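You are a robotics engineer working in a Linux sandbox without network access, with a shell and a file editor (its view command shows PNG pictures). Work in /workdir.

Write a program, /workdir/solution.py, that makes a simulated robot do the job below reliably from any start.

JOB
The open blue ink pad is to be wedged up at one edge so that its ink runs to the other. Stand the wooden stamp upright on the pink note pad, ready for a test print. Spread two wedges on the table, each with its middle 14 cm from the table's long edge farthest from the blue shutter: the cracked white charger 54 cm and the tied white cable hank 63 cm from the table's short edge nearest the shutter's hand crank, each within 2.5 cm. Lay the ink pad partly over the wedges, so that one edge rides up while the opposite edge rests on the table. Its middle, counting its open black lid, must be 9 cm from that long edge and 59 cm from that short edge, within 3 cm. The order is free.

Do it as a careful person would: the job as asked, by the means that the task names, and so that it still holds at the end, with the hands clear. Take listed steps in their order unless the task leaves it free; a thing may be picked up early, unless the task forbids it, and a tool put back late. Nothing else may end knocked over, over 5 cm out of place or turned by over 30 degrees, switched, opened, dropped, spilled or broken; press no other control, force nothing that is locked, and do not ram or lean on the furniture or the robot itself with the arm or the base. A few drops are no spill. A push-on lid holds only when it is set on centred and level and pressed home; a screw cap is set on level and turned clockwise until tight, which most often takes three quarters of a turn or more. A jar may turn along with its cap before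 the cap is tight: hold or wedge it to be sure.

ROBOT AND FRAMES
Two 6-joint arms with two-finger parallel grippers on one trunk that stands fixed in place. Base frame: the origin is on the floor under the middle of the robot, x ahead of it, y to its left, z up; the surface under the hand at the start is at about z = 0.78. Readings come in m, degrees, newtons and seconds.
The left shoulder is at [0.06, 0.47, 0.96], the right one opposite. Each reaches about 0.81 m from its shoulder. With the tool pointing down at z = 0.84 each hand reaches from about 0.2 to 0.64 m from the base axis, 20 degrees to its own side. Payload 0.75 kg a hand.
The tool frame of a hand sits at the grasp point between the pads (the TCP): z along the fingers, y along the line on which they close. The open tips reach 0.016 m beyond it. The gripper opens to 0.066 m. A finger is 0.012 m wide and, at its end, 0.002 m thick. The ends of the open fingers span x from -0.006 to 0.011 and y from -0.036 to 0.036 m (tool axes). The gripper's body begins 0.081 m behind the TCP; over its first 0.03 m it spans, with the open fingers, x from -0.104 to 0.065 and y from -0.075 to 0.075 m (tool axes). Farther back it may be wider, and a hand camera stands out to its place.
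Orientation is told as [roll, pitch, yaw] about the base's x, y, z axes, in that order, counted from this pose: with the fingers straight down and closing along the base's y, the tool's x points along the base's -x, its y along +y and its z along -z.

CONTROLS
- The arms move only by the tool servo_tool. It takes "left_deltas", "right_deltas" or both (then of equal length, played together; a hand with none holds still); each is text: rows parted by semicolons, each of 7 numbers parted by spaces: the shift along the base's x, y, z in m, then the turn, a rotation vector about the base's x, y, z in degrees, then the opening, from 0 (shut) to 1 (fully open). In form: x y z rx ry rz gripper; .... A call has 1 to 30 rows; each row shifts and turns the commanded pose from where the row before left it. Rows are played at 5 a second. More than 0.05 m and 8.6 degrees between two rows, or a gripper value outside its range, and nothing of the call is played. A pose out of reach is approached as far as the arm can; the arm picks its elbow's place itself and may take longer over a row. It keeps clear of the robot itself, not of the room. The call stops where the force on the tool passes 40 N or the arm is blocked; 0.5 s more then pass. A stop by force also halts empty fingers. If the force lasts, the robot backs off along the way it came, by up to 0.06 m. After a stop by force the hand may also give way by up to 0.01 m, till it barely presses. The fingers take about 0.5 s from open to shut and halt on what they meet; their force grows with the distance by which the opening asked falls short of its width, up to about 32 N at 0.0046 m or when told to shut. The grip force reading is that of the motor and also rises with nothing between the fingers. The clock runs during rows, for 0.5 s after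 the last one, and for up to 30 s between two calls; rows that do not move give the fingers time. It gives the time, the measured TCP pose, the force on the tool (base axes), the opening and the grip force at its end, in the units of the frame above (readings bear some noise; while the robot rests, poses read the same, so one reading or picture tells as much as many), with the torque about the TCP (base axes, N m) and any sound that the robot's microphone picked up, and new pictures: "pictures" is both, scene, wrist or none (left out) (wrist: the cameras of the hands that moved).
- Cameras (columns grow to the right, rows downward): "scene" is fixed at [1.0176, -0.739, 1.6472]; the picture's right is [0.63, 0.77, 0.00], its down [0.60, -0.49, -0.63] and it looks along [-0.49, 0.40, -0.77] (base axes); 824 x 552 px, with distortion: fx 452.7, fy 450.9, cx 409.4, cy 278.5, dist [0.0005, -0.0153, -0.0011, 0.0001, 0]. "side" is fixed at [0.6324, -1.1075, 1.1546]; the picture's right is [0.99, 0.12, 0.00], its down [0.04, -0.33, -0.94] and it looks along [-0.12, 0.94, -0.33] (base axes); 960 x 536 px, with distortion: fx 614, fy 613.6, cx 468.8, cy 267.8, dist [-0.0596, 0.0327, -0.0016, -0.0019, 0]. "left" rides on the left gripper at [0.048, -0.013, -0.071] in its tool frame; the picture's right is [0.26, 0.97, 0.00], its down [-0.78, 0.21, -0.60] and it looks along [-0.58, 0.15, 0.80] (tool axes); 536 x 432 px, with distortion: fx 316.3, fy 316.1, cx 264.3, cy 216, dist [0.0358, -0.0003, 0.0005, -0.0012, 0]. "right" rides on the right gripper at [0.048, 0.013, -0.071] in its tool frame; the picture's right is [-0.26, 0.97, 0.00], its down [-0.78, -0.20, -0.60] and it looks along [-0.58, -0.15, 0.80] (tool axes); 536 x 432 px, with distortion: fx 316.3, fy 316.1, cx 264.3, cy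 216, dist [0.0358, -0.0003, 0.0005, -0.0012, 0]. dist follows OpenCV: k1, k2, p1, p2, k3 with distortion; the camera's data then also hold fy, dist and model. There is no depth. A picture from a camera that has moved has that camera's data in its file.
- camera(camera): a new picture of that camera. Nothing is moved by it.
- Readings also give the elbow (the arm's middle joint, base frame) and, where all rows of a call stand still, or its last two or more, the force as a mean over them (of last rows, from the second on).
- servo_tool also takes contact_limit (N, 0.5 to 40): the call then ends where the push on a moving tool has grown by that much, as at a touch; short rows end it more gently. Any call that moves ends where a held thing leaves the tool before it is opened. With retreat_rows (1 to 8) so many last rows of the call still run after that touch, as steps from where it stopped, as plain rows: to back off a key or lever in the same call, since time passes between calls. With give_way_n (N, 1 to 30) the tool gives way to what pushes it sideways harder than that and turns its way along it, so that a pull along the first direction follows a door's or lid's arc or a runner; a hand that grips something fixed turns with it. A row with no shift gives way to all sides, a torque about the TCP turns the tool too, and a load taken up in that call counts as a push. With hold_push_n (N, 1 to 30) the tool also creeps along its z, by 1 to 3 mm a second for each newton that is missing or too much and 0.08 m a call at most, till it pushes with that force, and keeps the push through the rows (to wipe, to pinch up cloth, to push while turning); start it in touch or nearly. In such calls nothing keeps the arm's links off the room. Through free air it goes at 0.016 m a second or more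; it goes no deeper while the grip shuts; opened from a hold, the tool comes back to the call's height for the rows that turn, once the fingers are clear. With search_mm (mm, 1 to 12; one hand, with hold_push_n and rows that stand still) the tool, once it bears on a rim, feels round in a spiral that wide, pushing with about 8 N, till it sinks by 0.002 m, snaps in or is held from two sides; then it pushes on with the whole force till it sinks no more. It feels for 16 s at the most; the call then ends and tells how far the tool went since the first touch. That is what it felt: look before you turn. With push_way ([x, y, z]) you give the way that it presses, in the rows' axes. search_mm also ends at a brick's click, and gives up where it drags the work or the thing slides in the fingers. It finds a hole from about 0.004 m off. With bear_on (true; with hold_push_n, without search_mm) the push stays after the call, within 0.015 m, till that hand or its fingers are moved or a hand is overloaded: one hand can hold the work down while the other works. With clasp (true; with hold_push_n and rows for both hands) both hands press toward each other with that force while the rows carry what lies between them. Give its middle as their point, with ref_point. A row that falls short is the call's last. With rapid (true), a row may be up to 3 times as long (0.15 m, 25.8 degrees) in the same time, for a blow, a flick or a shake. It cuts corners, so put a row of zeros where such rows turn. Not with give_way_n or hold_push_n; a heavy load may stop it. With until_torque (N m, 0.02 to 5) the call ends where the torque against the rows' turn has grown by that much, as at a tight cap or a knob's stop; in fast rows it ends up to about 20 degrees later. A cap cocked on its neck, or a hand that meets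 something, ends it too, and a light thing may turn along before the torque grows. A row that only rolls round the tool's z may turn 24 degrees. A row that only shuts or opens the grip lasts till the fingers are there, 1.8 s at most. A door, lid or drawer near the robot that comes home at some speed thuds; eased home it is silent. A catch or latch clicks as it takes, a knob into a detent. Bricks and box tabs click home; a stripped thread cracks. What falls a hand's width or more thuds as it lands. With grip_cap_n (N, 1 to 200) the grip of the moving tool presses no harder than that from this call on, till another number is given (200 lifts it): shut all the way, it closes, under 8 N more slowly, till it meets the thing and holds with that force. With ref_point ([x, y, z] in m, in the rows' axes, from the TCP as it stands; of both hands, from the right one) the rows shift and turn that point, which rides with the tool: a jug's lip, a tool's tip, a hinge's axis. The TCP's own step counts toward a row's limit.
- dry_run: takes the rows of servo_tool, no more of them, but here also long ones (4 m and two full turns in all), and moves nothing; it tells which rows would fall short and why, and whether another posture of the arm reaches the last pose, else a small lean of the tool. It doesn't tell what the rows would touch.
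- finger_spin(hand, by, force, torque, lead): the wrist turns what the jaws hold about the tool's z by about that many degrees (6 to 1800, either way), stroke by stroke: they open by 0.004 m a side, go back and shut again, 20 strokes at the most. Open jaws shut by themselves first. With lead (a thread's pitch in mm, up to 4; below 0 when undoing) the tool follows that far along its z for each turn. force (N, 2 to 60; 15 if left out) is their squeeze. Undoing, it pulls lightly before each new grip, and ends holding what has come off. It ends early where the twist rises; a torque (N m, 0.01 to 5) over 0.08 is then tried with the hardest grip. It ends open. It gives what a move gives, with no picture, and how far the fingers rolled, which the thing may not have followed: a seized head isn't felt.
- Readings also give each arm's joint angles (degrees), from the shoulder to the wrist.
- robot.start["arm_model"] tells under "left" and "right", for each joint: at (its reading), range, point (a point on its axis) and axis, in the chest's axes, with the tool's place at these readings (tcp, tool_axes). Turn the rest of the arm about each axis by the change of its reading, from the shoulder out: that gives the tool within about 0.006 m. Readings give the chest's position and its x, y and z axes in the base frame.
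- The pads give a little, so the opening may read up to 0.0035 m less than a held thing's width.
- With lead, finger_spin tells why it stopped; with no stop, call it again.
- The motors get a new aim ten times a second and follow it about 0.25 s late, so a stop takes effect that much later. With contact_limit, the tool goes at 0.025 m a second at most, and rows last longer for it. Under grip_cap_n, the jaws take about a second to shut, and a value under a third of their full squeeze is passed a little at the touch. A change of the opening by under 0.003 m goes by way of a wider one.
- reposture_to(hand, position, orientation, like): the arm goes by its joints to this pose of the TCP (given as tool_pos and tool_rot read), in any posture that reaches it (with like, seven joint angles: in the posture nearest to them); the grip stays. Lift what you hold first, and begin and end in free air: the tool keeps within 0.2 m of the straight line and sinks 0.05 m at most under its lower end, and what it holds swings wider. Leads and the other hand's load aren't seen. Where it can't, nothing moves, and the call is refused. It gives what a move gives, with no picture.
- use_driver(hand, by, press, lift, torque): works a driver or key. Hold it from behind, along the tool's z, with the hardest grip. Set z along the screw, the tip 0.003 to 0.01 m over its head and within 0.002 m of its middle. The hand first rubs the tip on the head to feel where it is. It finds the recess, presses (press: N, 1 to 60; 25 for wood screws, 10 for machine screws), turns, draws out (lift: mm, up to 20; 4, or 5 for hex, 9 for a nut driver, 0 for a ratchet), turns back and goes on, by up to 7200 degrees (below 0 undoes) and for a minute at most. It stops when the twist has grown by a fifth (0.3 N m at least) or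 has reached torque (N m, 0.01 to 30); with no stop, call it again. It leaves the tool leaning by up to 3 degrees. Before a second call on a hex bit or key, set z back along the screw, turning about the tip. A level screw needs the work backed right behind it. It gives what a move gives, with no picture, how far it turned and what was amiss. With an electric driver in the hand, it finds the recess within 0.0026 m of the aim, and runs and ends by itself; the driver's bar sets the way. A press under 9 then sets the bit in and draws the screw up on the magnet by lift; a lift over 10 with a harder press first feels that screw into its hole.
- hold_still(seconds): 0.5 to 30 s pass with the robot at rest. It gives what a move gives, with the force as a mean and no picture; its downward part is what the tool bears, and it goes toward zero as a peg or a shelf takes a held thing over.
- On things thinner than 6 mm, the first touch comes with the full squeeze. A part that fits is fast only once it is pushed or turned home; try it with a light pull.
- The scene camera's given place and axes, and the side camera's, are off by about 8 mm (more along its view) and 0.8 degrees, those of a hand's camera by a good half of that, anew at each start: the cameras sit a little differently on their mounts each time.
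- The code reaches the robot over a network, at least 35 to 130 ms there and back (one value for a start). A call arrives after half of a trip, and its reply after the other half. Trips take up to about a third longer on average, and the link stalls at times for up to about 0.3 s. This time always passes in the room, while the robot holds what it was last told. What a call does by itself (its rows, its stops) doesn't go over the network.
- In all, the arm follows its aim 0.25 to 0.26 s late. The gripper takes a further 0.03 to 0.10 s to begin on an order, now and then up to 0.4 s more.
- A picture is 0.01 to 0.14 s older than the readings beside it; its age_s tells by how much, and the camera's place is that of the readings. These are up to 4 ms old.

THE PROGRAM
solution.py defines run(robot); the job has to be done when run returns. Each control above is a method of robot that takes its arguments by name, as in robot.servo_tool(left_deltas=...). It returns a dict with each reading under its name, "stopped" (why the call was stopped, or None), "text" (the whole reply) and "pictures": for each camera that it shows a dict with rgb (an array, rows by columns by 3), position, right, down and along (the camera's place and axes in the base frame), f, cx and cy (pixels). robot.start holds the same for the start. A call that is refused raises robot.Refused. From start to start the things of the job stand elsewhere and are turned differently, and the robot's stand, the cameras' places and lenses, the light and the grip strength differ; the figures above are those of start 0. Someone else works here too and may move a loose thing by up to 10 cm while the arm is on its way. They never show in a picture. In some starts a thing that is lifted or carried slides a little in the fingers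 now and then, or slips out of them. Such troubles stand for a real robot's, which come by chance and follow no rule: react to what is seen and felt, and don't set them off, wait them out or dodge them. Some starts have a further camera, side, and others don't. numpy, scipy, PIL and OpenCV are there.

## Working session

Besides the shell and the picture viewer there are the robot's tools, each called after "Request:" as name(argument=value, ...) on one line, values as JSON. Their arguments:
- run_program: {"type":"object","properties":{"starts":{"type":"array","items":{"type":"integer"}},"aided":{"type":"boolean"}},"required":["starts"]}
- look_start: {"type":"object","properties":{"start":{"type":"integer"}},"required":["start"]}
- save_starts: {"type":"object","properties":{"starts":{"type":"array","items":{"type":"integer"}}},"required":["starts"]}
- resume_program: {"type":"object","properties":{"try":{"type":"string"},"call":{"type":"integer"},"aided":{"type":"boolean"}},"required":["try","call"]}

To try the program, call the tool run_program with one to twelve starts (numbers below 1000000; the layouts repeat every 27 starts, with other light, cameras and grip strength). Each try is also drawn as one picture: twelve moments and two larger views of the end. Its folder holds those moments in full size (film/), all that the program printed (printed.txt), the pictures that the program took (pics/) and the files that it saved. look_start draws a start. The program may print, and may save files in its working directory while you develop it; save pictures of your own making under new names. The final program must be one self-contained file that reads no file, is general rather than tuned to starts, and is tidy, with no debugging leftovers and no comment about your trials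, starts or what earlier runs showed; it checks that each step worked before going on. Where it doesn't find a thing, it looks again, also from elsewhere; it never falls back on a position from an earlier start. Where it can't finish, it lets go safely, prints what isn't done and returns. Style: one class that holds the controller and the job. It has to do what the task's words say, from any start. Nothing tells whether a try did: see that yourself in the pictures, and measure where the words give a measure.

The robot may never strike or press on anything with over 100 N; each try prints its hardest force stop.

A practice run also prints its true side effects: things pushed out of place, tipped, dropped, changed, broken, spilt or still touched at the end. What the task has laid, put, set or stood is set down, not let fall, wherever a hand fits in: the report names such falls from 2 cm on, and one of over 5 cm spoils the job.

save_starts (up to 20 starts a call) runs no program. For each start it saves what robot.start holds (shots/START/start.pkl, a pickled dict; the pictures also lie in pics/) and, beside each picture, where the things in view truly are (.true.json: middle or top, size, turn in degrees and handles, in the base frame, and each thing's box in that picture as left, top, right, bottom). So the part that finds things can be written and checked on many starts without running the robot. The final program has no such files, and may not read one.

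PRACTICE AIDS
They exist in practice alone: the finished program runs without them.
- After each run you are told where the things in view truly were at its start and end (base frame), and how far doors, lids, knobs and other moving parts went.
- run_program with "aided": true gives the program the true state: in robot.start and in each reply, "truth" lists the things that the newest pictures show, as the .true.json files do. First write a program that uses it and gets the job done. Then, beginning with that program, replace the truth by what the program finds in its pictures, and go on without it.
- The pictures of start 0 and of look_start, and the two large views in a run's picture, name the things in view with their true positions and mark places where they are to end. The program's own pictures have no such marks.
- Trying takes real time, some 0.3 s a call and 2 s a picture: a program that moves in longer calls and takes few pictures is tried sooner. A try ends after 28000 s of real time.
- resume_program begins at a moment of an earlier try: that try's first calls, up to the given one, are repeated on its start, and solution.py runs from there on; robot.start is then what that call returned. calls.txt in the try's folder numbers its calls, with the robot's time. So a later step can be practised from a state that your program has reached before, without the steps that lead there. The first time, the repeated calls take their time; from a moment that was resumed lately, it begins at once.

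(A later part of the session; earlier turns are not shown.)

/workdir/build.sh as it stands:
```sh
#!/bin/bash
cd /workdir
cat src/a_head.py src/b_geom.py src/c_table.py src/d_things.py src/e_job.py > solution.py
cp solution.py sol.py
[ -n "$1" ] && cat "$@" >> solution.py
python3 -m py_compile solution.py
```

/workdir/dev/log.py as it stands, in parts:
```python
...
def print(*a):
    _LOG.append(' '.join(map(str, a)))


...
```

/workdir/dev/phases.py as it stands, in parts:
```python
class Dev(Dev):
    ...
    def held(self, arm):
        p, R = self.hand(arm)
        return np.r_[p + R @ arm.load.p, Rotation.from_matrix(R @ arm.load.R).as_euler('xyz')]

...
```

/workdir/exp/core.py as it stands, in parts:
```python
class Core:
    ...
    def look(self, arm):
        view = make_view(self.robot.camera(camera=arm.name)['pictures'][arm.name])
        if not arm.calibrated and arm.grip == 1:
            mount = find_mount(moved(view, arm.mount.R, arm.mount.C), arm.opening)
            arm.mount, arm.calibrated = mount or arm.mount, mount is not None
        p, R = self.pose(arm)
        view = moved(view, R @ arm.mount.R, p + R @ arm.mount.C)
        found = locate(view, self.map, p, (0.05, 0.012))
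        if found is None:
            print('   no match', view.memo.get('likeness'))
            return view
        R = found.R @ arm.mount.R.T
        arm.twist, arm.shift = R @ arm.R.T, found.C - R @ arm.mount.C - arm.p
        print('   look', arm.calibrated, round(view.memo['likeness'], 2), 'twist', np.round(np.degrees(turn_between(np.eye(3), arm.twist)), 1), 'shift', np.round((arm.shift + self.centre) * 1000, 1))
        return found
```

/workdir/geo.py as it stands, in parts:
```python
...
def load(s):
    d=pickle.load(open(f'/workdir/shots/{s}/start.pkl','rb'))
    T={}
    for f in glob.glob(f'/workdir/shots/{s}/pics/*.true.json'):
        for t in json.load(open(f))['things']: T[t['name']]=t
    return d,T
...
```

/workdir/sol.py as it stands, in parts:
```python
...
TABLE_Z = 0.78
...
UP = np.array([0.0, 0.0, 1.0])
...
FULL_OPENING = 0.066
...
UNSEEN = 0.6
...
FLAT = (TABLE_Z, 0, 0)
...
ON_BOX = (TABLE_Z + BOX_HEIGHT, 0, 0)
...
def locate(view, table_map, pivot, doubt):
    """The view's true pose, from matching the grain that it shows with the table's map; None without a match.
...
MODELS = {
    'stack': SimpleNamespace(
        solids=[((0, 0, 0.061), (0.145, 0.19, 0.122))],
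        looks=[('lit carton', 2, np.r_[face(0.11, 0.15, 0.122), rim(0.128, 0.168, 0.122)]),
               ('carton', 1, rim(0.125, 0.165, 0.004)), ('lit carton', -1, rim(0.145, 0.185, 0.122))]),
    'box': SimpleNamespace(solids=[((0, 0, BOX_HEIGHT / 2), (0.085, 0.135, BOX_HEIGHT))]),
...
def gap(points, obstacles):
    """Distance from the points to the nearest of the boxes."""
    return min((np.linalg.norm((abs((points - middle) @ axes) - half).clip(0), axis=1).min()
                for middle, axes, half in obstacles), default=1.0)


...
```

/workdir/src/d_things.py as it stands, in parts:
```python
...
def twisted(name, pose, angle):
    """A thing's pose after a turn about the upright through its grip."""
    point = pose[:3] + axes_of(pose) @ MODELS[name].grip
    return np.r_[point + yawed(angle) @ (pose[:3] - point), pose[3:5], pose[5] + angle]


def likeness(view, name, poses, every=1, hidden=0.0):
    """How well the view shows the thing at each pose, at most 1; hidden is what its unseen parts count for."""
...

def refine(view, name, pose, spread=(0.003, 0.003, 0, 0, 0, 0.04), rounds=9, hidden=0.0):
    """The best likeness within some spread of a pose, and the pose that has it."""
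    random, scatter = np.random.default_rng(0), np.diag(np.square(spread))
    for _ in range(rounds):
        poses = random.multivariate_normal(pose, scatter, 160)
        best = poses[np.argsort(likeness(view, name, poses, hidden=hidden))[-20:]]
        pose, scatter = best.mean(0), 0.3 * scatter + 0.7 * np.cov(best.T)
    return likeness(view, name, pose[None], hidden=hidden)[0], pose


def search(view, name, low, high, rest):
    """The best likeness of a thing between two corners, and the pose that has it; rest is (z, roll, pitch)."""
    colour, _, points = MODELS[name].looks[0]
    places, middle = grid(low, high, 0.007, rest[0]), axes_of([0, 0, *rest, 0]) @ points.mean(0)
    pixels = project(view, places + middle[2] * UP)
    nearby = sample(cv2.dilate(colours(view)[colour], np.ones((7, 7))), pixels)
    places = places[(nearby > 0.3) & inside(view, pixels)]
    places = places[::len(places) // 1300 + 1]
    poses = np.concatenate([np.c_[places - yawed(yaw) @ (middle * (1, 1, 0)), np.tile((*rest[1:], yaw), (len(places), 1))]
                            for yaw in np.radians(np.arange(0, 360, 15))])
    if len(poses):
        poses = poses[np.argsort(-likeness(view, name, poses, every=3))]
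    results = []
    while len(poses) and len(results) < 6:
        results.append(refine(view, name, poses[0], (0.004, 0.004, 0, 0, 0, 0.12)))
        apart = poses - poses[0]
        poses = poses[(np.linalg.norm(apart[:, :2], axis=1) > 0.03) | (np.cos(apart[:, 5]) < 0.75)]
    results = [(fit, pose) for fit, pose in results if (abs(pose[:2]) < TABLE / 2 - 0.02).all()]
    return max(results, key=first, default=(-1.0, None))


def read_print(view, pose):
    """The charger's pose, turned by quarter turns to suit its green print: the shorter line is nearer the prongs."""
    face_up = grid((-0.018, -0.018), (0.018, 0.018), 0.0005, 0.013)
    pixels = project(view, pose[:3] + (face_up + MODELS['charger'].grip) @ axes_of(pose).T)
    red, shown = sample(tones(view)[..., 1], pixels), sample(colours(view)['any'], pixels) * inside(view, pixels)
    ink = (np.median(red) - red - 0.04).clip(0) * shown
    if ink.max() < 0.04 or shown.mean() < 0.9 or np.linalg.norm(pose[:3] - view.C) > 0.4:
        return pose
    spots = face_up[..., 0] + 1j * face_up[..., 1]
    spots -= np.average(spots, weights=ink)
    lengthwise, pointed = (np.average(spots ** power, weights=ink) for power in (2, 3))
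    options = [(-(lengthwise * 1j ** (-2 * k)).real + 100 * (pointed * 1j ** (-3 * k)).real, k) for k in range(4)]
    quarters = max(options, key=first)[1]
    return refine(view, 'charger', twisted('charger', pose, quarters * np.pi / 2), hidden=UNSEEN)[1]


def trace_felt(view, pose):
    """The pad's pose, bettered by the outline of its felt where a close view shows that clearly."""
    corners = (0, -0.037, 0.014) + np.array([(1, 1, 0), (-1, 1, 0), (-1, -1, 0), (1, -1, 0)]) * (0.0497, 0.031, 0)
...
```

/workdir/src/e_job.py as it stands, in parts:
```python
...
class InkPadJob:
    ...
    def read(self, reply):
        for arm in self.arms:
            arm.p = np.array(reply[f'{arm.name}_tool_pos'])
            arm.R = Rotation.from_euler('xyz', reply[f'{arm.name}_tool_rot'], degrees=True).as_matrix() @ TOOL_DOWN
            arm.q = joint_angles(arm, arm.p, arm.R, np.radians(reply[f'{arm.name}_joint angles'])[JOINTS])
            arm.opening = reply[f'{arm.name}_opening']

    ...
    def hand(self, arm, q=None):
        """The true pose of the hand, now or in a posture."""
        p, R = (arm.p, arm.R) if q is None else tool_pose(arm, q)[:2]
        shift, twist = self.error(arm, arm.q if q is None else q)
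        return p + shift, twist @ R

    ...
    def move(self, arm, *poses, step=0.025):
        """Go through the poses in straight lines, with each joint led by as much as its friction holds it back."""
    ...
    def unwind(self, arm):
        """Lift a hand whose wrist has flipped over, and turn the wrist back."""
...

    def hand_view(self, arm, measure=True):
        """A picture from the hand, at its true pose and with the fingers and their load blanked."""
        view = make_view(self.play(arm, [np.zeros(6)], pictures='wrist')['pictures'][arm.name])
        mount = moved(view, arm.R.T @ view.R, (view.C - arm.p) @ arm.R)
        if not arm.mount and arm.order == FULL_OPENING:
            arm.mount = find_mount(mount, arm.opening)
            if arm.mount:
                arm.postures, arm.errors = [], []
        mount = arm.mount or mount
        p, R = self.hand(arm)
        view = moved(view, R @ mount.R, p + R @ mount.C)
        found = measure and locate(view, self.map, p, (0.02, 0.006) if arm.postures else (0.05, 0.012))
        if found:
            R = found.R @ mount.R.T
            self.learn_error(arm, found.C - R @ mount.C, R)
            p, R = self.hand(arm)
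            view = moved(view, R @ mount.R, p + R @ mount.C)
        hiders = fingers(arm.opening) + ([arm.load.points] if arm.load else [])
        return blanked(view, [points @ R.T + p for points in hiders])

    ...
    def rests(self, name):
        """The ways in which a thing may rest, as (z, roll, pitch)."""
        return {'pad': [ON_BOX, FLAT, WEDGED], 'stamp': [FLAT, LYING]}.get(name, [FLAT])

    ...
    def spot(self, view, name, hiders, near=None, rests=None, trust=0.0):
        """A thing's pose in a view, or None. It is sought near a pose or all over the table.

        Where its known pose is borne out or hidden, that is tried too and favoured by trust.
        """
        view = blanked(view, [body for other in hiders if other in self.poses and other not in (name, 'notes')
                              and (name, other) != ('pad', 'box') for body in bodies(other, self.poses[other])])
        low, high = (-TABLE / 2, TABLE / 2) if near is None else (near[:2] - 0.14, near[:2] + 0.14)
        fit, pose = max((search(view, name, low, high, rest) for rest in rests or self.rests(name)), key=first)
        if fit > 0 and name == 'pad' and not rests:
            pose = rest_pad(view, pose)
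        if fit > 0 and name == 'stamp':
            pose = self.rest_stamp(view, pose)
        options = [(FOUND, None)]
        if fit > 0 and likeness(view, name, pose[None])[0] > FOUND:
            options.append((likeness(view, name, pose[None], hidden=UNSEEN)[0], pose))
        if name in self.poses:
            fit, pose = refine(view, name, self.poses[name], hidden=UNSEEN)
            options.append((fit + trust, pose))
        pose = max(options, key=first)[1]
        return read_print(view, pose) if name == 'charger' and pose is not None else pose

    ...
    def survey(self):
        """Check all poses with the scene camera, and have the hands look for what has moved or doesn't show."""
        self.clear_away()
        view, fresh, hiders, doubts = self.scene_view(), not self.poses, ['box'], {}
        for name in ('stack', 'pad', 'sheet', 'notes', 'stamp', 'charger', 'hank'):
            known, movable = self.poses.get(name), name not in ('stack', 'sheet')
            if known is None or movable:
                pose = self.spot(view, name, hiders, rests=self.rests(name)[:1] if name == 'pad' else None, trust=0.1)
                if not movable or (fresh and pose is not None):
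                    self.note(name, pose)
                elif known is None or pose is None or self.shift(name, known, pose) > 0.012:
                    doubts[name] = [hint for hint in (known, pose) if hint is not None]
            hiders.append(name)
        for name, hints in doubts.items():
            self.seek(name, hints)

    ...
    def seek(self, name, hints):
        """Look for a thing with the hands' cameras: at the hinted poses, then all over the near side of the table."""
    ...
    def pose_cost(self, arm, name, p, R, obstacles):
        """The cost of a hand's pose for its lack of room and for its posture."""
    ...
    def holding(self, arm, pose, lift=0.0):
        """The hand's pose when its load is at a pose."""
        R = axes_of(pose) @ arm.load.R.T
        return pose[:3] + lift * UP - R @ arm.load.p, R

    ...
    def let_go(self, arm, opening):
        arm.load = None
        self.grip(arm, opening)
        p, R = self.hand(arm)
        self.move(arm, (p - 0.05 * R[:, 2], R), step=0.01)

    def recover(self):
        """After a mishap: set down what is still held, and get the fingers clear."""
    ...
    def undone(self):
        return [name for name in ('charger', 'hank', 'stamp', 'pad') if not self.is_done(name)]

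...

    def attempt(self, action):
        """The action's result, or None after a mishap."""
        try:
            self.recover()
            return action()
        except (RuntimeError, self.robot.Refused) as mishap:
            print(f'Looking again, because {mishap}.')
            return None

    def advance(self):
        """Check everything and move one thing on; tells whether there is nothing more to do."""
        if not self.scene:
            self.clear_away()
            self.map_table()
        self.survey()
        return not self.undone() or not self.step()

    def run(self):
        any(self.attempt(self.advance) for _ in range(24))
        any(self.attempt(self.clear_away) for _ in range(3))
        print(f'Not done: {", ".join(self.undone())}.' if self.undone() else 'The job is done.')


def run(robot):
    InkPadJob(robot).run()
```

View /tmp/m.png

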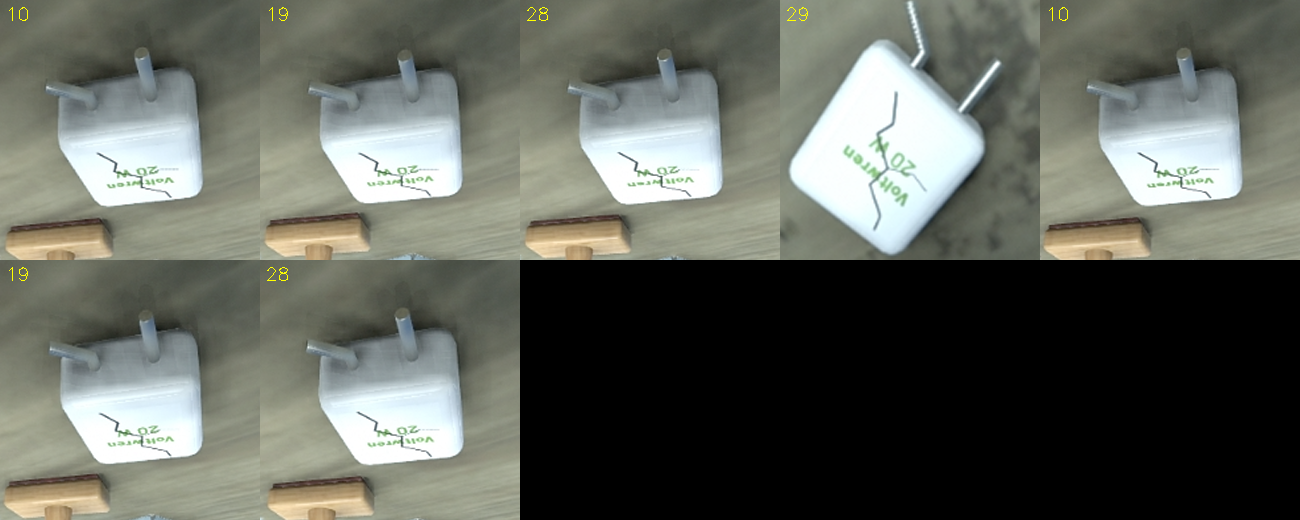

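```bash
cd /workdir && python3 - <<'E'
s=open('src/d_things.py').read()
old=s[s.index("def refine(view"):s.index("def search(view")]
new='''def refine(view, name, pose, spread=(0.003, 0.003, 0, 0, 0, 0.04), rounds=9, hidden=0.0, pull=0.0):
    """The best likeness around a pose, and the pose that has it; straying by the spread costs pull."""
    random, scatter, start = np.random.default_rng(0), np.diag(np.square(spread)), pose
    for _ in range(rounds):
        poses = random.multivariate_normal(pose, scatter, 160)
        strayed = (((poses - start) / np.maximum(spread, 1e-3)) ** 2).sum(1)
        best = poses[np.argsort(likeness(view, name, poses, hidden=hidden) - pull * strayed)[-20:]]
        pose, scatter = best.mean(0), 0.3 * scatter + 0.7 * np.cov(best.T)
    return likeness(view, name, pose[None], hidden=hidden)[0], pose


'''
s=s.replace(old,new)
s=s.replace("""    quarters = max(options, key=first)[1]
    return refine(view, 'charger', twisted('charger', pose, quarters * np.pi / 2), hidden=UNSEEN)[1]
""","""    quarters = max(options, key=first)[1]
    if not quarters:
        return pose
    fit, turned = refine(view, 'charger', twisted('charger', pose, quarters * np.pi / 2), hidden=UNSEEN)
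    return turned if fit > likeness(view, 'charger', pose[None], hidden=UNSEEN)[0] - 0.18 else pose
""")
open('src/d_things.py','w').write(s)
s=open('src/e_job.py').read()
s=s.replace("fit, pose = refine(view, name, self.poses[name], hidden=UNSEEN)","fit, pose = refine(view, name, self.poses[name], hidden=UNSEEN, pull=0.003)")
s=s.replace("""                pose = self.spot(view, name, hiders, rests=self.rests(name)[:1] if name == 'pad' else None, trust=0.1)
""","""                pose = self.spot(view, name, hiders, rests=self.rests(name)[:1 if fresh else None], trust=0.1)
""")
s=s.replace("def hand_view(self, arm, measure=True):","def hand_view(self, arm):").replace("found = measure and locate(","found = locate(")
open('src/e_job.py','w').write(s)
E
grep -n "def recover" -A 18 src/e_job.py
```

```text
562:    def recover(self):
563-        """After a mishap: set down what is still held, and get the fingers clear."""
564-        for arm in self.arms:
565-            if arm.q[4] < 0:
566-                self.unwind(arm)
567-            p, R = self.hand(arm)
568-            if arm.load and arm.opening > 0.4 * MODELS[arm.load.name].width:
569-                points = arm.load.points @ R.T + p
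570-                obstacles, drop = self.obstacles(arm.load.name), 0.0
571-                while gap(points - drop * UP, obstacles) > 0.001 and points[:, 2].min() - drop > TABLE_Z:
572-                    drop += 0.001
573-                self.move(arm, (p - drop * UP, R), step=0.005)
574-            if arm.order < FULL_OPENING or p[2] < TABLE_Z + 0.1:
575-                self.let_go(arm, min(FULL_OPENING, arm.opening + 0.015))
576-
577-    # ------------------------------------------------------------ the job
578-
579-    def undone(self):
580-        return [name for name in ('charger', 'hank', 'stamp', 'pad') if not self.is_done(name)]
```

```bash
cd /workdir && python3 - <<'E'
s=open('src/e_job.py').read()
s=s.replace("""                pose = self.spot(view, name, hiders, rests=self.rests(name)[:1 if fresh else None], trust=0.1)
""","""                rests = [ON_BOX] if fresh and name == 'pad' else self.rests(name)
                pose = self.spot(view, name, hiders, rests=rests, trust=0.1)
""")
old=s[s.index("    def recover(self):"):s.index("    # ------------------------------------------------------------ the job")]
new='''    def recover(self, arm):
        """After a mishap: set down what is still held, get the fingers clear and look where the load has gone."""
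        if arm.q[4] < 0:
            self.unwind(arm)
        (p, R), load = self.hand(arm), arm.load
        if load and arm.opening > 0.4 * MODELS[load.name].width:
            points, obstacles, drop = load.points @ R.T + p, self.obstacles(load.name), 0.0
            while gap(points - drop * UP, obstacles) > 0.001 and points[:, 2].min() - drop > TABLE_Z:
                drop += 0.001
            self.move(arm, (p - drop * UP, R), step=0.005)
        if arm.order < FULL_OPENING or p[2] < TABLE_Z + 0.1:
            self.let_go(arm, min(FULL_OPENING, arm.opening + 0.015))
        if load:
            self.seek(load.name, [np.r_[(p + R @ load.p)[:2], FLAT, 0]])

'''
s=s.replace(old,new)
old=s[s.index("    def attempt(self, action):"):s.index("    def advance(self):")]
s=s.replace(old,"")
old=s[s.index("    def run(self):"):s.index("def run(robot):")]
new='''    def persist(self, action, attempts):
        """Repeat an action, recovering from mishaps, until it tells that it has finished."""
        for _ in range(attempts):
            try:
                for arm in self.arms:
                    self.recover(arm)
                if action():
                    return
            except (RuntimeError, ValueError, self.robot.Refused) as mishap:
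                print(f'Looking again, because {mishap}.')

    def run(self):
        self.persist(self.advance, 24)
        self.persist(self.clear_away, 3)
        print(f'Not done: {", ".join(self.undone())}.' if self.undone() else 'The job is done.')


'''
s=s.replace(old,new)
open('src/e_job.py','w').write(s)
E
cat > dev/notes.py <<'E'


class Dev(Dev):
    """Believes the notes elsewhere once the stamp is held."""
    fooled = False

    def carry(self, arm, name, goal):
        if name == 'stamp' and not self.fooled:
            self.fooled = True
            random = np.random.default_rng(int(1e4 * abs(self.robot.start['left_tool_pos'][0])))
            for _ in range(50):
                a = random.uniform(0, 6.28)
                d = np.r_[random.uniform(0.04, 0.1) * np.array([np.cos(a), np.sin(a)]), 0, 0, 0, 0]
                if self.pose_cost(arm, name, *self.holding(arm, goal + d), self.obstacles(name, 'notes')) < 3 and (goal + d)[0] > -0.33:
                    break
            print('FOOLED', np.round(1000 * d[:2]))
            self.poses['notes'], goal = self.poses['notes'] + d, goal + d
        return super().carry(arm, name, goal)
E
cat >> dev/drop.py <<'E'
PLAN = [dict(pad=(0.22, 0), charger=(0.5, 0.5)), dict(pad=(0.3, 0), hank=(0.9, 0.3)), dict(pad=(0.37, 0), charger=(0.9, 1.0))]
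E
./build.sh dev/log.py dev/drop.py dev/notes.py
```

```text
(no output)
```

Request:
run_program(starts=[3,10,12,13,14,19], aided=true)

```text
start 3: the program ran to its end; ended at 743 s after 299 calls; force stops 2, the hardest at 43 N; side effects: none; picture: runs/024_start3/film.png
truly, at the start (base frame, m): rubber stamp middle [0.355, -0.043, 0.819], turned -77.0 degrees; sticky notes middle [0.277, -0.016, 0.785], turned 84.0 degrees; cracked wall charger middle [0.582, 0.033, 0.793], turned -82.0 degrees; packing table top [0.58, 0.1, 0.78], turned -90.0 degrees; tied cable hank middle [0.529, 0.218, 0.788], turned -90.0 degrees; ink pad middle [0.4, 0.425, 0.849], turned 0.0 degrees; flap of the unsealed speaker box middle [0.4, 0.36, 0.812], turned to 0.0 degrees (shut 0.0, open 70.0); unsealed speaker box middle [0.4, 0.425, 0.811], turned 0.0 degrees; curled stray label middle [0.538, 0.128, 0.78], turned 115.0 degrees; seal label middle [0.607, -0.182, 0.899], turned 94.0 degrees; seal end of the sealed speaker box marked f middle [0.611, -0.182, 0.903], turned to 90.0 degrees (shut 0.0, open 90.0); label sheet middle [0.606, 0.175, 0.78], turned -83.0 degrees; end of the label in the first column of the first  middle [0.642, 0.242, 0.781], turned to -0.0 degrees (shut 0.0, open 90.0); flap of the sealed speaker box marked f middle [0.608, -0.181, 0.874], turned to -0.0 degrees (shut 0.0, open 70.0); end of the label in the second column of the first middle [0.644, 0.228, 0.781], turned to -0.0 degrees (shut 0.0, open 90.0); label in the first column of the first row middle [0.651, 0.243, 0.781], turned -83.0 degrees
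truly, at the end (base frame, m): rubber stamp middle [0.277, -0.015, 0.829], turned -97.0 degrees; sticky notes middle [0.277, -0.016, 0.785], turned 84.0 degrees; cracked wall charger middle [0.346, 0.171, 0.793], turned 6.0 degrees; packing table top [0.58, 0.1, 0.78], turned -90.0 degrees; tied cable hank middle [0.331, 0.077, 0.788], turned 96.0 degrees; ink pad middle [0.285, 0.123, 0.803], turned 3.0 degrees; unsealed speaker box middle [0.4, 0.425, 0.811], turned 0.0 degrees; seal end of the loosely sealed speaker box middle [0.607, -0.271, 0.907], turned to 22.0 degrees (shut 0.0, open 90.0); seal label middle [0.605, -0.271, 0.899], turned 95.0 degrees; flap of the loosely sealed speaker box middle [0.607, -0.272, 0.874], turned to -0.0 degrees (shut 0.0, open 70.0); seal label middle [0.607, -0.182, 0.899], turned 94.0 degrees; seal end of the sealed speaker box marked f middle [0.611, -0.182, 0.903], turned to 90.0 degrees (shut 0.0, open 90.0); seal label middle [0.607, -0.269, 0.837], turned 96.0 degrees; flap of the sealed speaker box marked f middle [0.608, -0.181, 0.874], turned to -0.0 degrees (shut 0.0, open 70.0)
truly, parts that move: flap of the unsealed speaker box turns from 0 (shut) to 70 (open) degrees: 0 at the start, 0 to 0 on the way, 0 at the end; seal end of the sealed speaker box marked f turns from 0 (shut) to 90 (open) degrees: 90 at the start, 90 to 90 on the way, 90 at the end; end of the label in the first column of the first  turns from 0 (shut) to 90 (open) degrees: -0 at the start, -0 to -0 on the way, -0 at the end; flap of the sealed speaker box marked f turns from 0 (shut) to 70 (open) degrees: -0 at the start, -0 to -0 on the way, -0 at the end; end of the label in the second column of the first turns from 0 (shut) to 90 (open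) degrees: -0 at the start, -0 to -0 on the way, -0 at the end; seal end of the loosely sealed speaker box turns from 0 (shut) to 90 (open) degrees: 22 at the start, 22 to 22 on the way, 22 at the end; flap of the sealed speaker box marked d turns from 0 (shut) to 70 (open) degrees: 0 at the start, 0 to 0 on the way, 0 at the end; flap of the loosely sealed speaker box turns from 0 (shut) to 70 (open) degrees: -0 at the start, -0 to -0 on the way, -0 at the end
t the tool; the commanded pose is now the measured one.
DROPPED pad 0.37 [-229.  217.  823.] tilt 30 yaw -1.0
Looking again, because forced drop.
  [251] STOP stopped in row 2 (left hand): the force on the tool passed its limit at 43 N (the readings are from after the stop); the commanded pose i
Looking again, because the left arm stopped: stopped in row 2 (left hand): the force on the tool passed its limit at 43 N (the readings are from after
  [269] STOP stopped in row 3 (left hand): the force on the tool passed its limit at 40 N (the readings are from after the stop); the commanded pose i
Looking again, because the left arm stopped: stopped in row 3 (left hand): the force on the tool passed its limit at 40 N (the readings are from after
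The job is done.
cpu 221 s, robot 739 s, calls 298
SCORE charger 6,1 z13 t0 y-84 | hank -9,-3 z8 t1 y186 | stamp 0,1 z49 t0 y-97 | pad -5,3 z23 t16 y3

start 10: the program ran to its end; ended at 503 s after 202 calls; force stops 0; side effects: none; picture: runs/024_start10/film.png
truly, at the start (base frame, m): rubber stamp middle [0.558, -0.453, 0.819], turned -109.0 degrees; sticky notes middle [0.409, -0.399, 0.785], turned 62.0 degrees; cracked wall charger middle [0.656, -0.169, 0.793], turned 19.0 degrees; packing table top [0.63, 0.0, 0.78], turned -90.0 degrees; tied cable hank middle [0.468, -0.079, 0.788], turned -90.0 degrees; ink pad middle [0.493, 0.2, 0.849], turned 0.0 degrees; flap of the unsealed speaker box middle [0.493, 0.135, 0.812], turned to 0.0 degrees (shut 0.0, open 70.0); unsealed speaker box middle [0.493, 0.2, 0.811], turned 0.0 degrees; curled stray label middle [0.588, 0.028, 0.78], turned 115.0 degrees; curled stray label end middle [0.594, 0.031, 0.784], turned to -64.0 degrees (shut 0.0, open 90.0); label sheet middle [0.656, 0.075, 0.78], turned -83.0 degrees; seal label middle [0.657, -0.282, 0.899], turned 94.0 degrees; seal end of the sealed speaker box marked f middle [0.661, -0.282, 0.903], turned to 90.0 degrees (shut 0.0, open 90.0); seal end of the loosely sealed speaker box middle [0.657, -0.371, 0.907], turned to 22.0 degrees (shut 0.0, open 90.0); flap of the sealed speaker box marked f middle [0.658, -0.281, 0.874], turned to -0.0 degrees (shut 0.0, open 70.0); seal label middle [0.655, -0.371, 0.899], turned 95.0 degrees
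truly, at the end (base frame, m): rubber stamp middle [0.41, -0.398, 0.829], turned 62.0 degrees; sticky notes middle [0.409, -0.399, 0.785], turned 62.0 degrees; cracked wall charger middle [0.404, 0.068, 0.793], turned 20.0 degrees; packing table top [0.63, 0.0, 0.78], turned -90.0 degrees; tied cable hank middle [0.382, -0.019, 0.788], turned -84.0 degrees; ink pad middle [0.335, 0.021, 0.802], turned 8.0 degrees; unsealed speaker box middle [0.493, 0.2, 0.811], turned 0.0 degrees; flap of the unsealed speaker box middle [0.493, 0.135, 0.812], turned to 0.0 degrees (shut 0.0, open 70.0); seal end of the loosely sealed speaker box middle [0.657, -0.371, 0.907], turned to 22.0 degrees (shut 0.0, open 90.0); seal label middle [0.655, -0.371, 0.899], turned 95.0 degrees; seal label middle [0.657, -0.282, 0.899], turned 94.0 degrees; seal end of the sealed speaker box marked f middle [0.661, -0.282, 0.903], turned to 90.0 degrees (shut 0.0, open 90.0)
truly, parts that move: flap of the unsealed speaker box turns from 0 (shut) to 70 (open) degrees: 0 at the start, 0 to 0 on the way, 0 at the end; curled stray label end turns from 0 (shut) to 90 (open) degrees: -64 at the start, -64 to -64 on the way, -64 at the end; seal end of the sealed speaker box marked f turns from 0 (shut) to 90 (open) degrees: 90 at the start, 90 to 90 on the way, 90 at the end; seal end of the loosely sealed speaker box turns from 0 (shut) to 90 (open) degrees: 22 at the start, 22 to 22 on the way, 22 at the end; flap of the sealed speaker box marked f turns from 0 (shut) to 70 (open) degrees: -0 at the start, -0 to -0 on the way, -0 at the end; flap of the loosely sealed speaker box turns from 0 (shut) to 70 (open) degrees: -0 at the start, -0 to -0 on the way, -0 at the end; second strip of backing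 paper turns from 0 (shut) to 100 (open) degrees: -4 at the start, -4 to -4 on the way, -4 at the end; end of the label in the tenth column of the first  turns from 0 (shut) to 90 (open) degrees: -0 at the start, -0 to -0 on the way, -0 at the end
plan {'pad': (0.22, 0), 'charger': (0.5, 0.5)}
FOOLED [64. 52.]
DROPPED charger 0.5 [-69. -36. 793.] tilt 0 yaw 60.0
Looking again, because forced drop.
DROPPED pad 0.22 [-164.  155.  849.] tilt 0 yaw 1.0
Looking again, because forced drop.
The job is done.
cpu 137 s, robot 498 s, calls 201
SCORE charger 14,-2 z13 t0 y-70 | hank -8,1 z8 t0 y6 | stamp 1,1 z49 t0 y62 | pad -5,1 z22 t15 y8

start 12: the program ran to its end; ended at 449 s after 179 calls; force stops 0; side effects: none; picture: runs/024_start12/film.png
truly, at the start (base frame, m): rubber stamp middle [0.518, -0.332, 0.819], turned -27.0 degrees; sticky notes middle [0.364, -0.378, 0.785], turned 121.0 degrees; cracked wall charger middle [0.401, -0.144, 0.793], turned -118.0 degrees; packing table top [0.63, 0.05, 0.78], turned -90.0 degrees; tied cable hank middle [0.539, -0.122, 0.788], turned -90.0 degrees; ink pad middle [0.373, 0.235, 0.849], turned 0.0 degrees; flap of the unsealed speaker box middle [0.371, 0.185, 0.812], turned to 0.0 degrees (shut 0.0, open 70.0); unsealed speaker box middle [0.371, 0.25, 0.811], turned 0.0 degrees; seal label middle [0.657, -0.232, 0.899], turned 94.0 degrees; seal end of the sealed speaker box marked f middle [0.661, -0.232, 0.903], turned to 90.0 degrees (shut 0.0, open 90.0); flap of the sealed speaker box marked f middle [0.658, -0.231, 0.874], turned to -0.0 degrees (shut 0.0, open 70.0); seal end of the loosely sealed speaker box middle [0.657, -0.321, 0.907], turned to 22.0 degrees (shut 0.0, open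 90.0); seal label middle [0.655, -0.321, 0.899], turned 95.0 degrees; curled stray label middle [0.588, 0.078, 0.78], turned 115.0 degrees; curled stray label end middle [0.594, 0.081, 0.784], turned to -64.0 degrees (shut 0.0, open 90.0); seal label middle [0.657, -0.229, 0.837], turned 97.0 degrees
truly, at the end (base frame, m): rubber stamp middle [0.362, -0.376, 0.829], turned -60.0 degrees; sticky notes middle [0.364, -0.378, 0.785], turned 121.0 degrees; cracked wall charger middle [0.4, 0.119, 0.793], turned 6.0 degrees; packing table top [0.63, 0.05, 0.78], turned -90.0 degrees; tied cable hank middle [0.383, 0.003, 0.788], turned -64.0 degrees; ink pad middle [0.337, 0.073, 0.802], turned 7.0 degrees; unsealed speaker box middle [0.371, 0.25, 0.811], turned 0.0 degrees; pocket speaker middle [0.372, 0.256, 0.805], turned 0.0 degrees; flap of the unsealed speaker box middle [0.371, 0.184, 0.812], turned to 0.0 degrees (shut 0.0, open 70.0); seal end of the loosely sealed speaker box middle [0.657, -0.321, 0.907], turned to 22.0 degrees (shut 0.0, open 90.0); seal label middle [0.655, -0.321, 0.899], turned 95.0 degrees
truly, parts that move: flap of the unsealed speaker box turns from 0 (shut) to 70 (open) degrees: 0 at the start, 0 to 0 on the way, 0 at the end; seal end of the sealed speaker box marked f turns from 0 (shut) to 90 (open) degrees: 90 at the start, 90 to 90 on the way, 90 at the end; flap of the sealed speaker box marked f turns from 0 (shut) to 70 (open) degrees: -0 at the start, -0 to -0 on the way, -0 at the end; seal end of the loosely sealed speaker box turns from 0 (shut) to 90 (open) degrees: 22 at the start, 22 to 22 on the way, 22 at the end; curled stray label end turns from 0 (shut) to 90 (open) degrees: -64 at the start, -64 to -64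 on the way, -64 at the end; flap of the loosely sealed speaker box turns from 0 (shut) to 70 (open) degrees: -0 at the start, -0 to -0 on the way, -0 at the end; flap of the sealed speaker box marked d turns from 0 (shut) to 70 (open) degrees: 0 at the start, 0 to 0 on the way, 0 at the end; second strip of backing paper turns from 0 (shut) to 100 (open) degrees: -4 at the start, -4 to -4 on the way, -4 at the end
plan {'pad': (0.37, 0), 'charger': (0.9, 1.0)}
Looking again, because the charger has moved.
DROPPED charger 0.9 [-184.   84.  793.] tilt 0 yaw 57.0
Looking again, because forced drop.
  [51] STOP stopped in row 8 (left hand): the held thing left the tool; the commanded pose is now the measured one
Looking again, because the left arm stopped: stopped in row 8 (left hand): the held thing left the tool; the commanded pose is now the measured one.
FOOLED [-45.  76.]
DROPPED pad 0.37 [-283.   35.  804.] tilt 18 yaw 6.0
Looking again, because forced drop.
The job is done.
cpu 130 s, robot 444 s, calls 178
SCORE charger 10,-1 z13 t0 y-84 | hank -7,-27 z8 t0 y26 | stamp -2,2 z49 t0 y-60 | pad -3,3 z22 t15 y7

start 13: the program ran to its end; ended at 567 s after 213 calls; force stops 2, the hardest at 40 N; side effects: none; picture: runs/024_start13/film.png
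truly, at the start (base frame, m): rubber stamp middle [0.599, -0.317, 0.819], turned 96.0 degrees; sticky notes middle [0.373, -0.25, 0.785], turned 151.0 degrees; cracked wall charger middle [0.508, -0.09, 0.793], turned 113.0 degrees; packing table top [0.63, 0.0, 0.78], turned -90.0 degrees; tied cable hank middle [0.61, -0.037, 0.788], turned -90.0 degrees; ink pad middle [0.45, 0.243, 0.849], turned 0.0 degrees; seal label middle [0.657, -0.282, 0.899], turned 94.0 degrees; seal end of the sealed speaker box marked f middle [0.661, -0.282, 0.903], turned to 90.0 degrees (shut 0.0, open 90.0); flap of the unsealed speaker box middle [0.45, 0.178, 0.812], turned to 0.0 degrees (shut 0.0, open 70.0); flap of the sealed speaker box marked f middle [0.658, -0.281, 0.874], turned to -0.0 degrees (shut 0.0, open 70.0); seal end of the loosely sealed speaker box middle [0.657, -0.371, 0.907], turned to 22.0 degrees (shut 0.0, open 90.0); seal label middle [0.655, -0.371, 0.899], turned 95.0 degrees; seal label middle [0.657, -0.279, 0.837], turned 97.0 degrees; flap of the loosely sealed speaker box middle [0.657, -0.372, 0.874], turned to -0.0 degrees (shut 0.0, open 70.0); unsealed speaker box middle [0.45, 0.243, 0.811], turned 0.0 degrees; flap of the sealed speaker box marked d middle [0.659, -0.28, 0.812], turned to 0.0 degrees (shut 0.0, open 70.0)
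truly, at the end (base frame, m): rubber stamp middle [0.374, -0.246, 0.829], turned 148.0 degrees; sticky notes middle [0.373, -0.25, 0.785], turned 151.0 degrees; cracked wall charger middle [0.399, 0.058, 0.793], turned -129.0 degrees; packing table top [0.63, 0.0, 0.78], turned -90.0 degrees; tied cable hank middle [0.386, -0.02, 0.788], turned -88.0 degrees; ink pad middle [0.494, 0.143, 0.818], turned 4.0 degrees; unsealed speaker box middle [0.455, 0.275, 0.811], turned 4.0 degrees; flap of the unsealed speaker box middle [0.459, 0.21, 0.812], turned to 0.0 degrees (shut 0.0, open 70.0); seal end of the loosely sealed speaker box middle [0.657, -0.371, 0.907], turned to 22.0 degrees (shut 0.0, open 90.0); seal label middle [0.657, -0.282, 0.899], turned 94.0 degrees; seal label middle [0.655, -0.371, 0.899], turned 95.0 degrees
truly, parts that move: seal end of the sealed speaker box marked f turns from 0 (shut) to 90 (open) degrees: 90 at the start, 90 to 90 on the way, 90 at the end; flap of the unsealed speaker box turns from 0 (shut) to 70 (open) degrees: 0 at the start, 0 to 0 on the way, 0 at the end; flap of the sealed speaker box marked f turns from 0 (shut) to 70 (open) degrees: -0 at the start, -0 to -0 on the way, -0 at the end; seal end of the loosely sealed speaker box turns from 0 (shut) to 90 (open) degrees: 22 at the start, 22 to 22 on the way, 22 at the end; flap of the loosely sealed speaker box turns from 0 (shut) to 70 (open) degrees: -0 at the start, -0 to -0 on the way, -0 at the end; flap of the sealed speaker box marked d turns from 0 (shut) to 70 (open) degrees: 0 at the start, 0 to 0 on the way, 0 at the end; curled stray label end turns from 0 (shut) to 90 (open) degrees: -64 at the start, -64 to -64 on the way, -64 at the end; second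 strip of backing paper turns from 0 (shut) to 100 (open) degrees: -4 at the start, -4 to -4 on the way, -4 at the end
in, because the left arm stopped: stopped in row 8 (left hand): the force on the tool passed its limit at 40 N (the readings are from after
Looking again, because the pad has moved.
  [186] STOP stopped in row 5 (left hand): the held thing left the tool; the commanded pose is now the measured one
Looking again, because the left arm stopped: stopped in row 5 (left hand): the held thing left the tool; the commanded pose is now the measured one.
  [204] STOP stopped in row 3 (left hand): the force on the tool passed its limit at 40 N (the readings are from after the stop); the commanded pose i
Looking again, because the left arm stopped: stopped in row 3 (left hand): the force on the tool passed its limit at 40 N (the readings are from after
Not done: pad.
cpu 164 s, robot 567 s, calls 212
SCORE charger 9,-12 z13 t0 y-219 | hank -4,0 z8 t0 y2 | stamp 1,4 z49 t0 y148 | pad 154,123 z38 t25 y4

start 14: the program ran to its end; ended at 401 s after 168 calls; force stops 1, the hardest at 40 N; side effects: none; picture: runs/024_start14/film.png
truly, at the start (base frame, m): rubber stamp middle [0.492, -0.348, 0.819], turned 8.0 degrees; sticky notes middle [0.35, -0.3, 0.785], turned 167.0 degrees; cracked wall charger middle [0.473, -0.168, 0.793], turned 6.0 degrees; packing table top [0.58, 0.05, 0.78], turned -90.0 degrees; tied cable hank middle [0.369, -0.102, 0.788], turned -90.0 degrees; ink pad middle [0.439, 0.25, 0.849], turned 0.0 degrees; flap of the unsealed speaker box middle [0.439, 0.185, 0.812], turned to 0.0 degrees (shut 0.0, open 70.0); unsealed speaker box middle [0.439, 0.25, 0.811], turned 0.0 degrees; curled stray label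 middle [0.538, 0.078, 0.78], turned 115.0 degrees; curled stray label end middle [0.544, 0.081, 0.784], turned to -64.0 degrees (shut 0.0, open 90.0); seal label middle [0.607, -0.232, 0.899], turned 94.0 degrees; seal end of the sealed speaker box marked f middle [0.611, -0.232, 0.903], turned to 90.0 degrees (shut 0.0, open 90.0); flap of the sealed speaker box marked f middle [0.608, -0.231, 0.874], turned to -0.0 degrees (shut 0.0, open 70.0); label sheet middle [0.606, 0.125, 0.78], turned -83.0 degrees; seal end of the loosely sealed speaker box middle [0.607, -0.321, 0.907], turned to 22.0 degrees (shut 0.0, open 90.0); seal label middle [0.605, -0.321, 0.899], turned 95.0 degrees
truly, at the end (base frame, m): rubber stamp middle [0.351, -0.301, 0.829], turned -15.0 degrees; sticky notes middle [0.35, -0.3, 0.785], turned 167.0 degrees; cracked wall charger middle [0.345, 0.121, 0.793], turned 5.0 degrees; packing table top [0.58, 0.05, 0.78], turned -90.0 degrees; tied cable hank middle [0.33, 0.026, 0.788], turned -98.0 degrees; ink pad middle [0.286, 0.072, 0.803], turned 7.0 degrees; unsealed speaker box middle [0.443, 0.252, 0.811], turned 2.0 degrees; flap of the unsealed speaker box middle [0.445, 0.187, 0.812], turned to 0.0 degrees (shut 0.0, open 70.0); seal end of the loosely sealed speaker box middle [0.607, -0.321, 0.907], turned to 22.0 degrees (shut 0.0, open 90.0); seal label middle [0.605, -0.321, 0.899], turned 95.0 degrees; flap of the loosely sealed speaker box middle [0.607, -0.322, 0.874], turned to -0.0 degrees (shut 0.0, open 70.0); seal label middle [0.607, -0.232, 0.899], turned 94.0 degrees; seal end of the sealed speaker box marked f middle [0.611, -0.232, 0.903], turned to 90.0 degrees (shut 0.0, open 90.0); flap of the sealed speaker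 box marked f middle [0.608, -0.231, 0.874], turned to -0.0 degrees (shut 0.0, open 70.0); seal label middle [0.607, -0.319, 0.837], turned 96.0 degrees; seal label middle [0.607, -0.229, 0.837], turned 97.0 degrees
truly, parts that move: flap of the unsealed speaker box turns from 0 (shut) to 70 (open) degrees: 0 at the start, 0 to 0 on the way, 0 at the end; curled stray label end turns from 0 (shut) to 90 (open) degrees: -64 at the start, -64 to -64 on the way, -64 at the end; seal end of the sealed speaker box marked f turns from 0 (shut) to 90 (open) degrees: 90 at the start, 90 to 90 on the way, 90 at the end; flap of the sealed speaker box marked f turns from 0 (shut) to 70 (open) degrees: -0 at the start, -0 to -0 on the way, -0 at the end; seal end of the loosely sealed speaker box turns from 0 (shut) to 90 (open) degrees: 22 at the start, 22 to 22 on the way, 22 at the end; flap of the loosely sealed speaker box turns from 0 (shut) to 70 (open) degrees: -0 at the start, -0 to -0 on the way, -0 at the end; flap of the sealed speaker box marked d turns from 0 (shut) to 70 (open) degrees: 0 at the start, 0 to 0 on the way, 0 at the end; second strip of backing paper turns from 0 (shut) to 100 (open) degrees: -4 at the start, -4 to -4 on the way, -4 at the end
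plan {'pad': (0.37, 0), 'charger': (0.9, 1.0)}
DROPPED charger 0.9 [-188.   45.  793.] tilt 0 yaw 7.0
Looking again, because forced drop.
FOOLED [-45.  85.]
DROPPED pad 0.37 [-182.  111.  841.] tilt 24 yaw -5.0
Looking again, because forced drop.
  [135] STOP stopped in row 5 (left hand): the force on the tool passed its limit at 40 N (the readings are from after the stop); the commanded pose i
Looking again, because the left arm stopped: stopped in row 5 (left hand): the force on the tool passed its limit at 40 N (the readings are from after
The job is done.
cpu 109 s, robot 396 s, calls 167
SCORE charger 5,1 z13 t0 y-85 | hank -10,-4 z8 t0 y-8 | stamp 1,-1 z49 t0 y-15 | pad -4,2 z23 t15 y7

start 19: the program ran to its end; ended at 389 s after 161 calls; force stops 0; side effects: cable tipped; picture: runs/024_start19/film.png
truly, at the start (base frame, m): rubber stamp middle [0.494, -0.29, 0.819], turned 132.0 degrees; sticky notes middle [0.341, -0.185, 0.785], turned 111.0 degrees; cracked wall charger middle [0.487, -0.103, 0.793], turned -98.0 degrees; packing table top [0.58, 0.1, 0.78], turned -90.0 degrees; tied cable hank middle [0.519, 0.045, 0.788], turned -90.0 degrees; ink pad middle [0.444, 0.3, 0.849], turned 0.0 degrees; flap of the unsealed speaker box middle [0.444, 0.235, 0.812], turned to 0.0 degrees (shut 0.0, open 70.0); unsealed speaker box middle [0.444, 0.3, 0.811], turned 0.0 degrees; curled stray label end middle [0.544, 0.131, 0.784], turned to -64.0 degrees (shut 0.0, open 90.0); curled stray label middle [0.538, 0.128, 0.78], turned 115.0 degrees; seal label middle [0.607, -0.182, 0.899], turned 94.0 degrees; seal end of the sealed speaker box marked f middle [0.611, -0.182, 0.903], turned to 90.0 degrees (shut 0.0, open 90.0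); flap of the sealed speaker box marked f middle [0.608, -0.181, 0.874], turned to -0.0 degrees (shut 0.0, open 70.0); label sheet middle [0.606, 0.175, 0.78], turned -83.0 degrees; seal end of the loosely sealed speaker box middle [0.607, -0.271, 0.907], turned to 22.0 degrees (shut 0.0, open 90.0); seal label middle [0.607, -0.179, 0.837], turned 97.0 degrees
truly, at the end (base frame, m): rubber stamp middle [0.341, -0.186, 0.829], turned 108.0 degrees; sticky notes middle [0.341, -0.185, 0.785], turned 111.0 degrees; cracked wall charger middle [0.348, 0.166, 0.793], turned 5.0 degrees; packing table top [0.58, 0.1, 0.78], turned -90.0 degrees; tied cable hank middle [0.331, 0.077, 0.788], turned 96.0 degrees; ink pad middle [0.283, 0.125, 0.802], turned -173.0 degrees; unsealed speaker box middle [0.446, 0.299, 0.811], turned 1.0 degrees; flap of the unsealed speaker box middle [0.447, 0.234, 0.812], turned to 0.0 degrees (shut 0.0, open 70.0); seal end of the loosely sealed speaker box middle [0.607, -0.271, 0.907], turned to 22.0 degrees (shut 0.0, open 90.0); seal label middle [0.605, -0.271, 0.899], turned 95.0 degrees; flap of the loosely sealed speaker box middle [0.607, -0.272, 0.874], turned to -0.0 degrees (shut 0.0, open 70.0); seal label middle [0.607, -0.269, 0.837], turned 96.0 degrees; seal label middle [0.607, -0.182, 0.899], turned 94.0 degrees; seal end of the sealed speaker box marked f middle [0.611, -0.182, 0.903], turned to 90.0 degrees (shut 0.0, open 90.0); curled stray label middle [0.538, 0.128, 0.78], turned 115.0 degrees; curled stray label end middle [0.544, 0.131, 0.784], turned to -64.0 degrees (shut 0.0, open 90.0)
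truly, parts that move: flap of the unsealed speaker box turns from 0 (shut) to 70 (open) degrees: 0 at the start, 0 to 0 on the way, 0 at the end; curled stray label end turns from 0 (shut) to 90 (open) degrees: -64 at the start, -64 to -64 on the way, -64 at the end; seal end of the sealed speaker box marked f turns from 0 (shut) to 90 (open) degrees: 90 at the start, 90 to 90 on the way, 90 at the end; flap of the sealed speaker box marked f turns from 0 (shut) to 70 (open) degrees: -0 at the start, -0 to -0 on the way, -0 at the end; seal end of the loosely sealed speaker box turns from 0 (shut) to 90 (open) degrees: 22 at the start, 22 to 22 on the way, 22 at the end; flap of the loosely sealed speaker box turns from 0 (shut) to 70 (open) degrees: -0 at the start, -0 to -0 on the way, -0 at the end; flap of the sealed speaker box marked d turns from 0 (shut) to 70 (open) degrees: 0 at the start, 0 to 0 on the way, 0 at the end; flap of the sealed speaker box marked e turns from 0 (shut) to 70 (open) degrees: 0 at the start, 0 to 0 on the way, 0 at the end
plan {'pad': (0.3, 0), 'hank': (0.9, 0.3)}
Looking again, because the charger has moved.
DROPPED hank 0.9 [-227.  -80.  788.] tilt 180 yaw 103.0
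Looking again, because forced drop.
FOOLED [-41.  51.]
DROPPED pad 0.3 [-195.  135.  842.] tilt 30 yaw -4.0
Looking again, because forced drop.
The job is done.
cpu 106 s, robot 384 s, calls 160
SCORE charger 8,-4 z13 t0 y-85 | hank -9,-3 z8 t177 y186 | stamp 0,-1 z49 t0 y108 | pad -7,5 z22 t15 y-173
```

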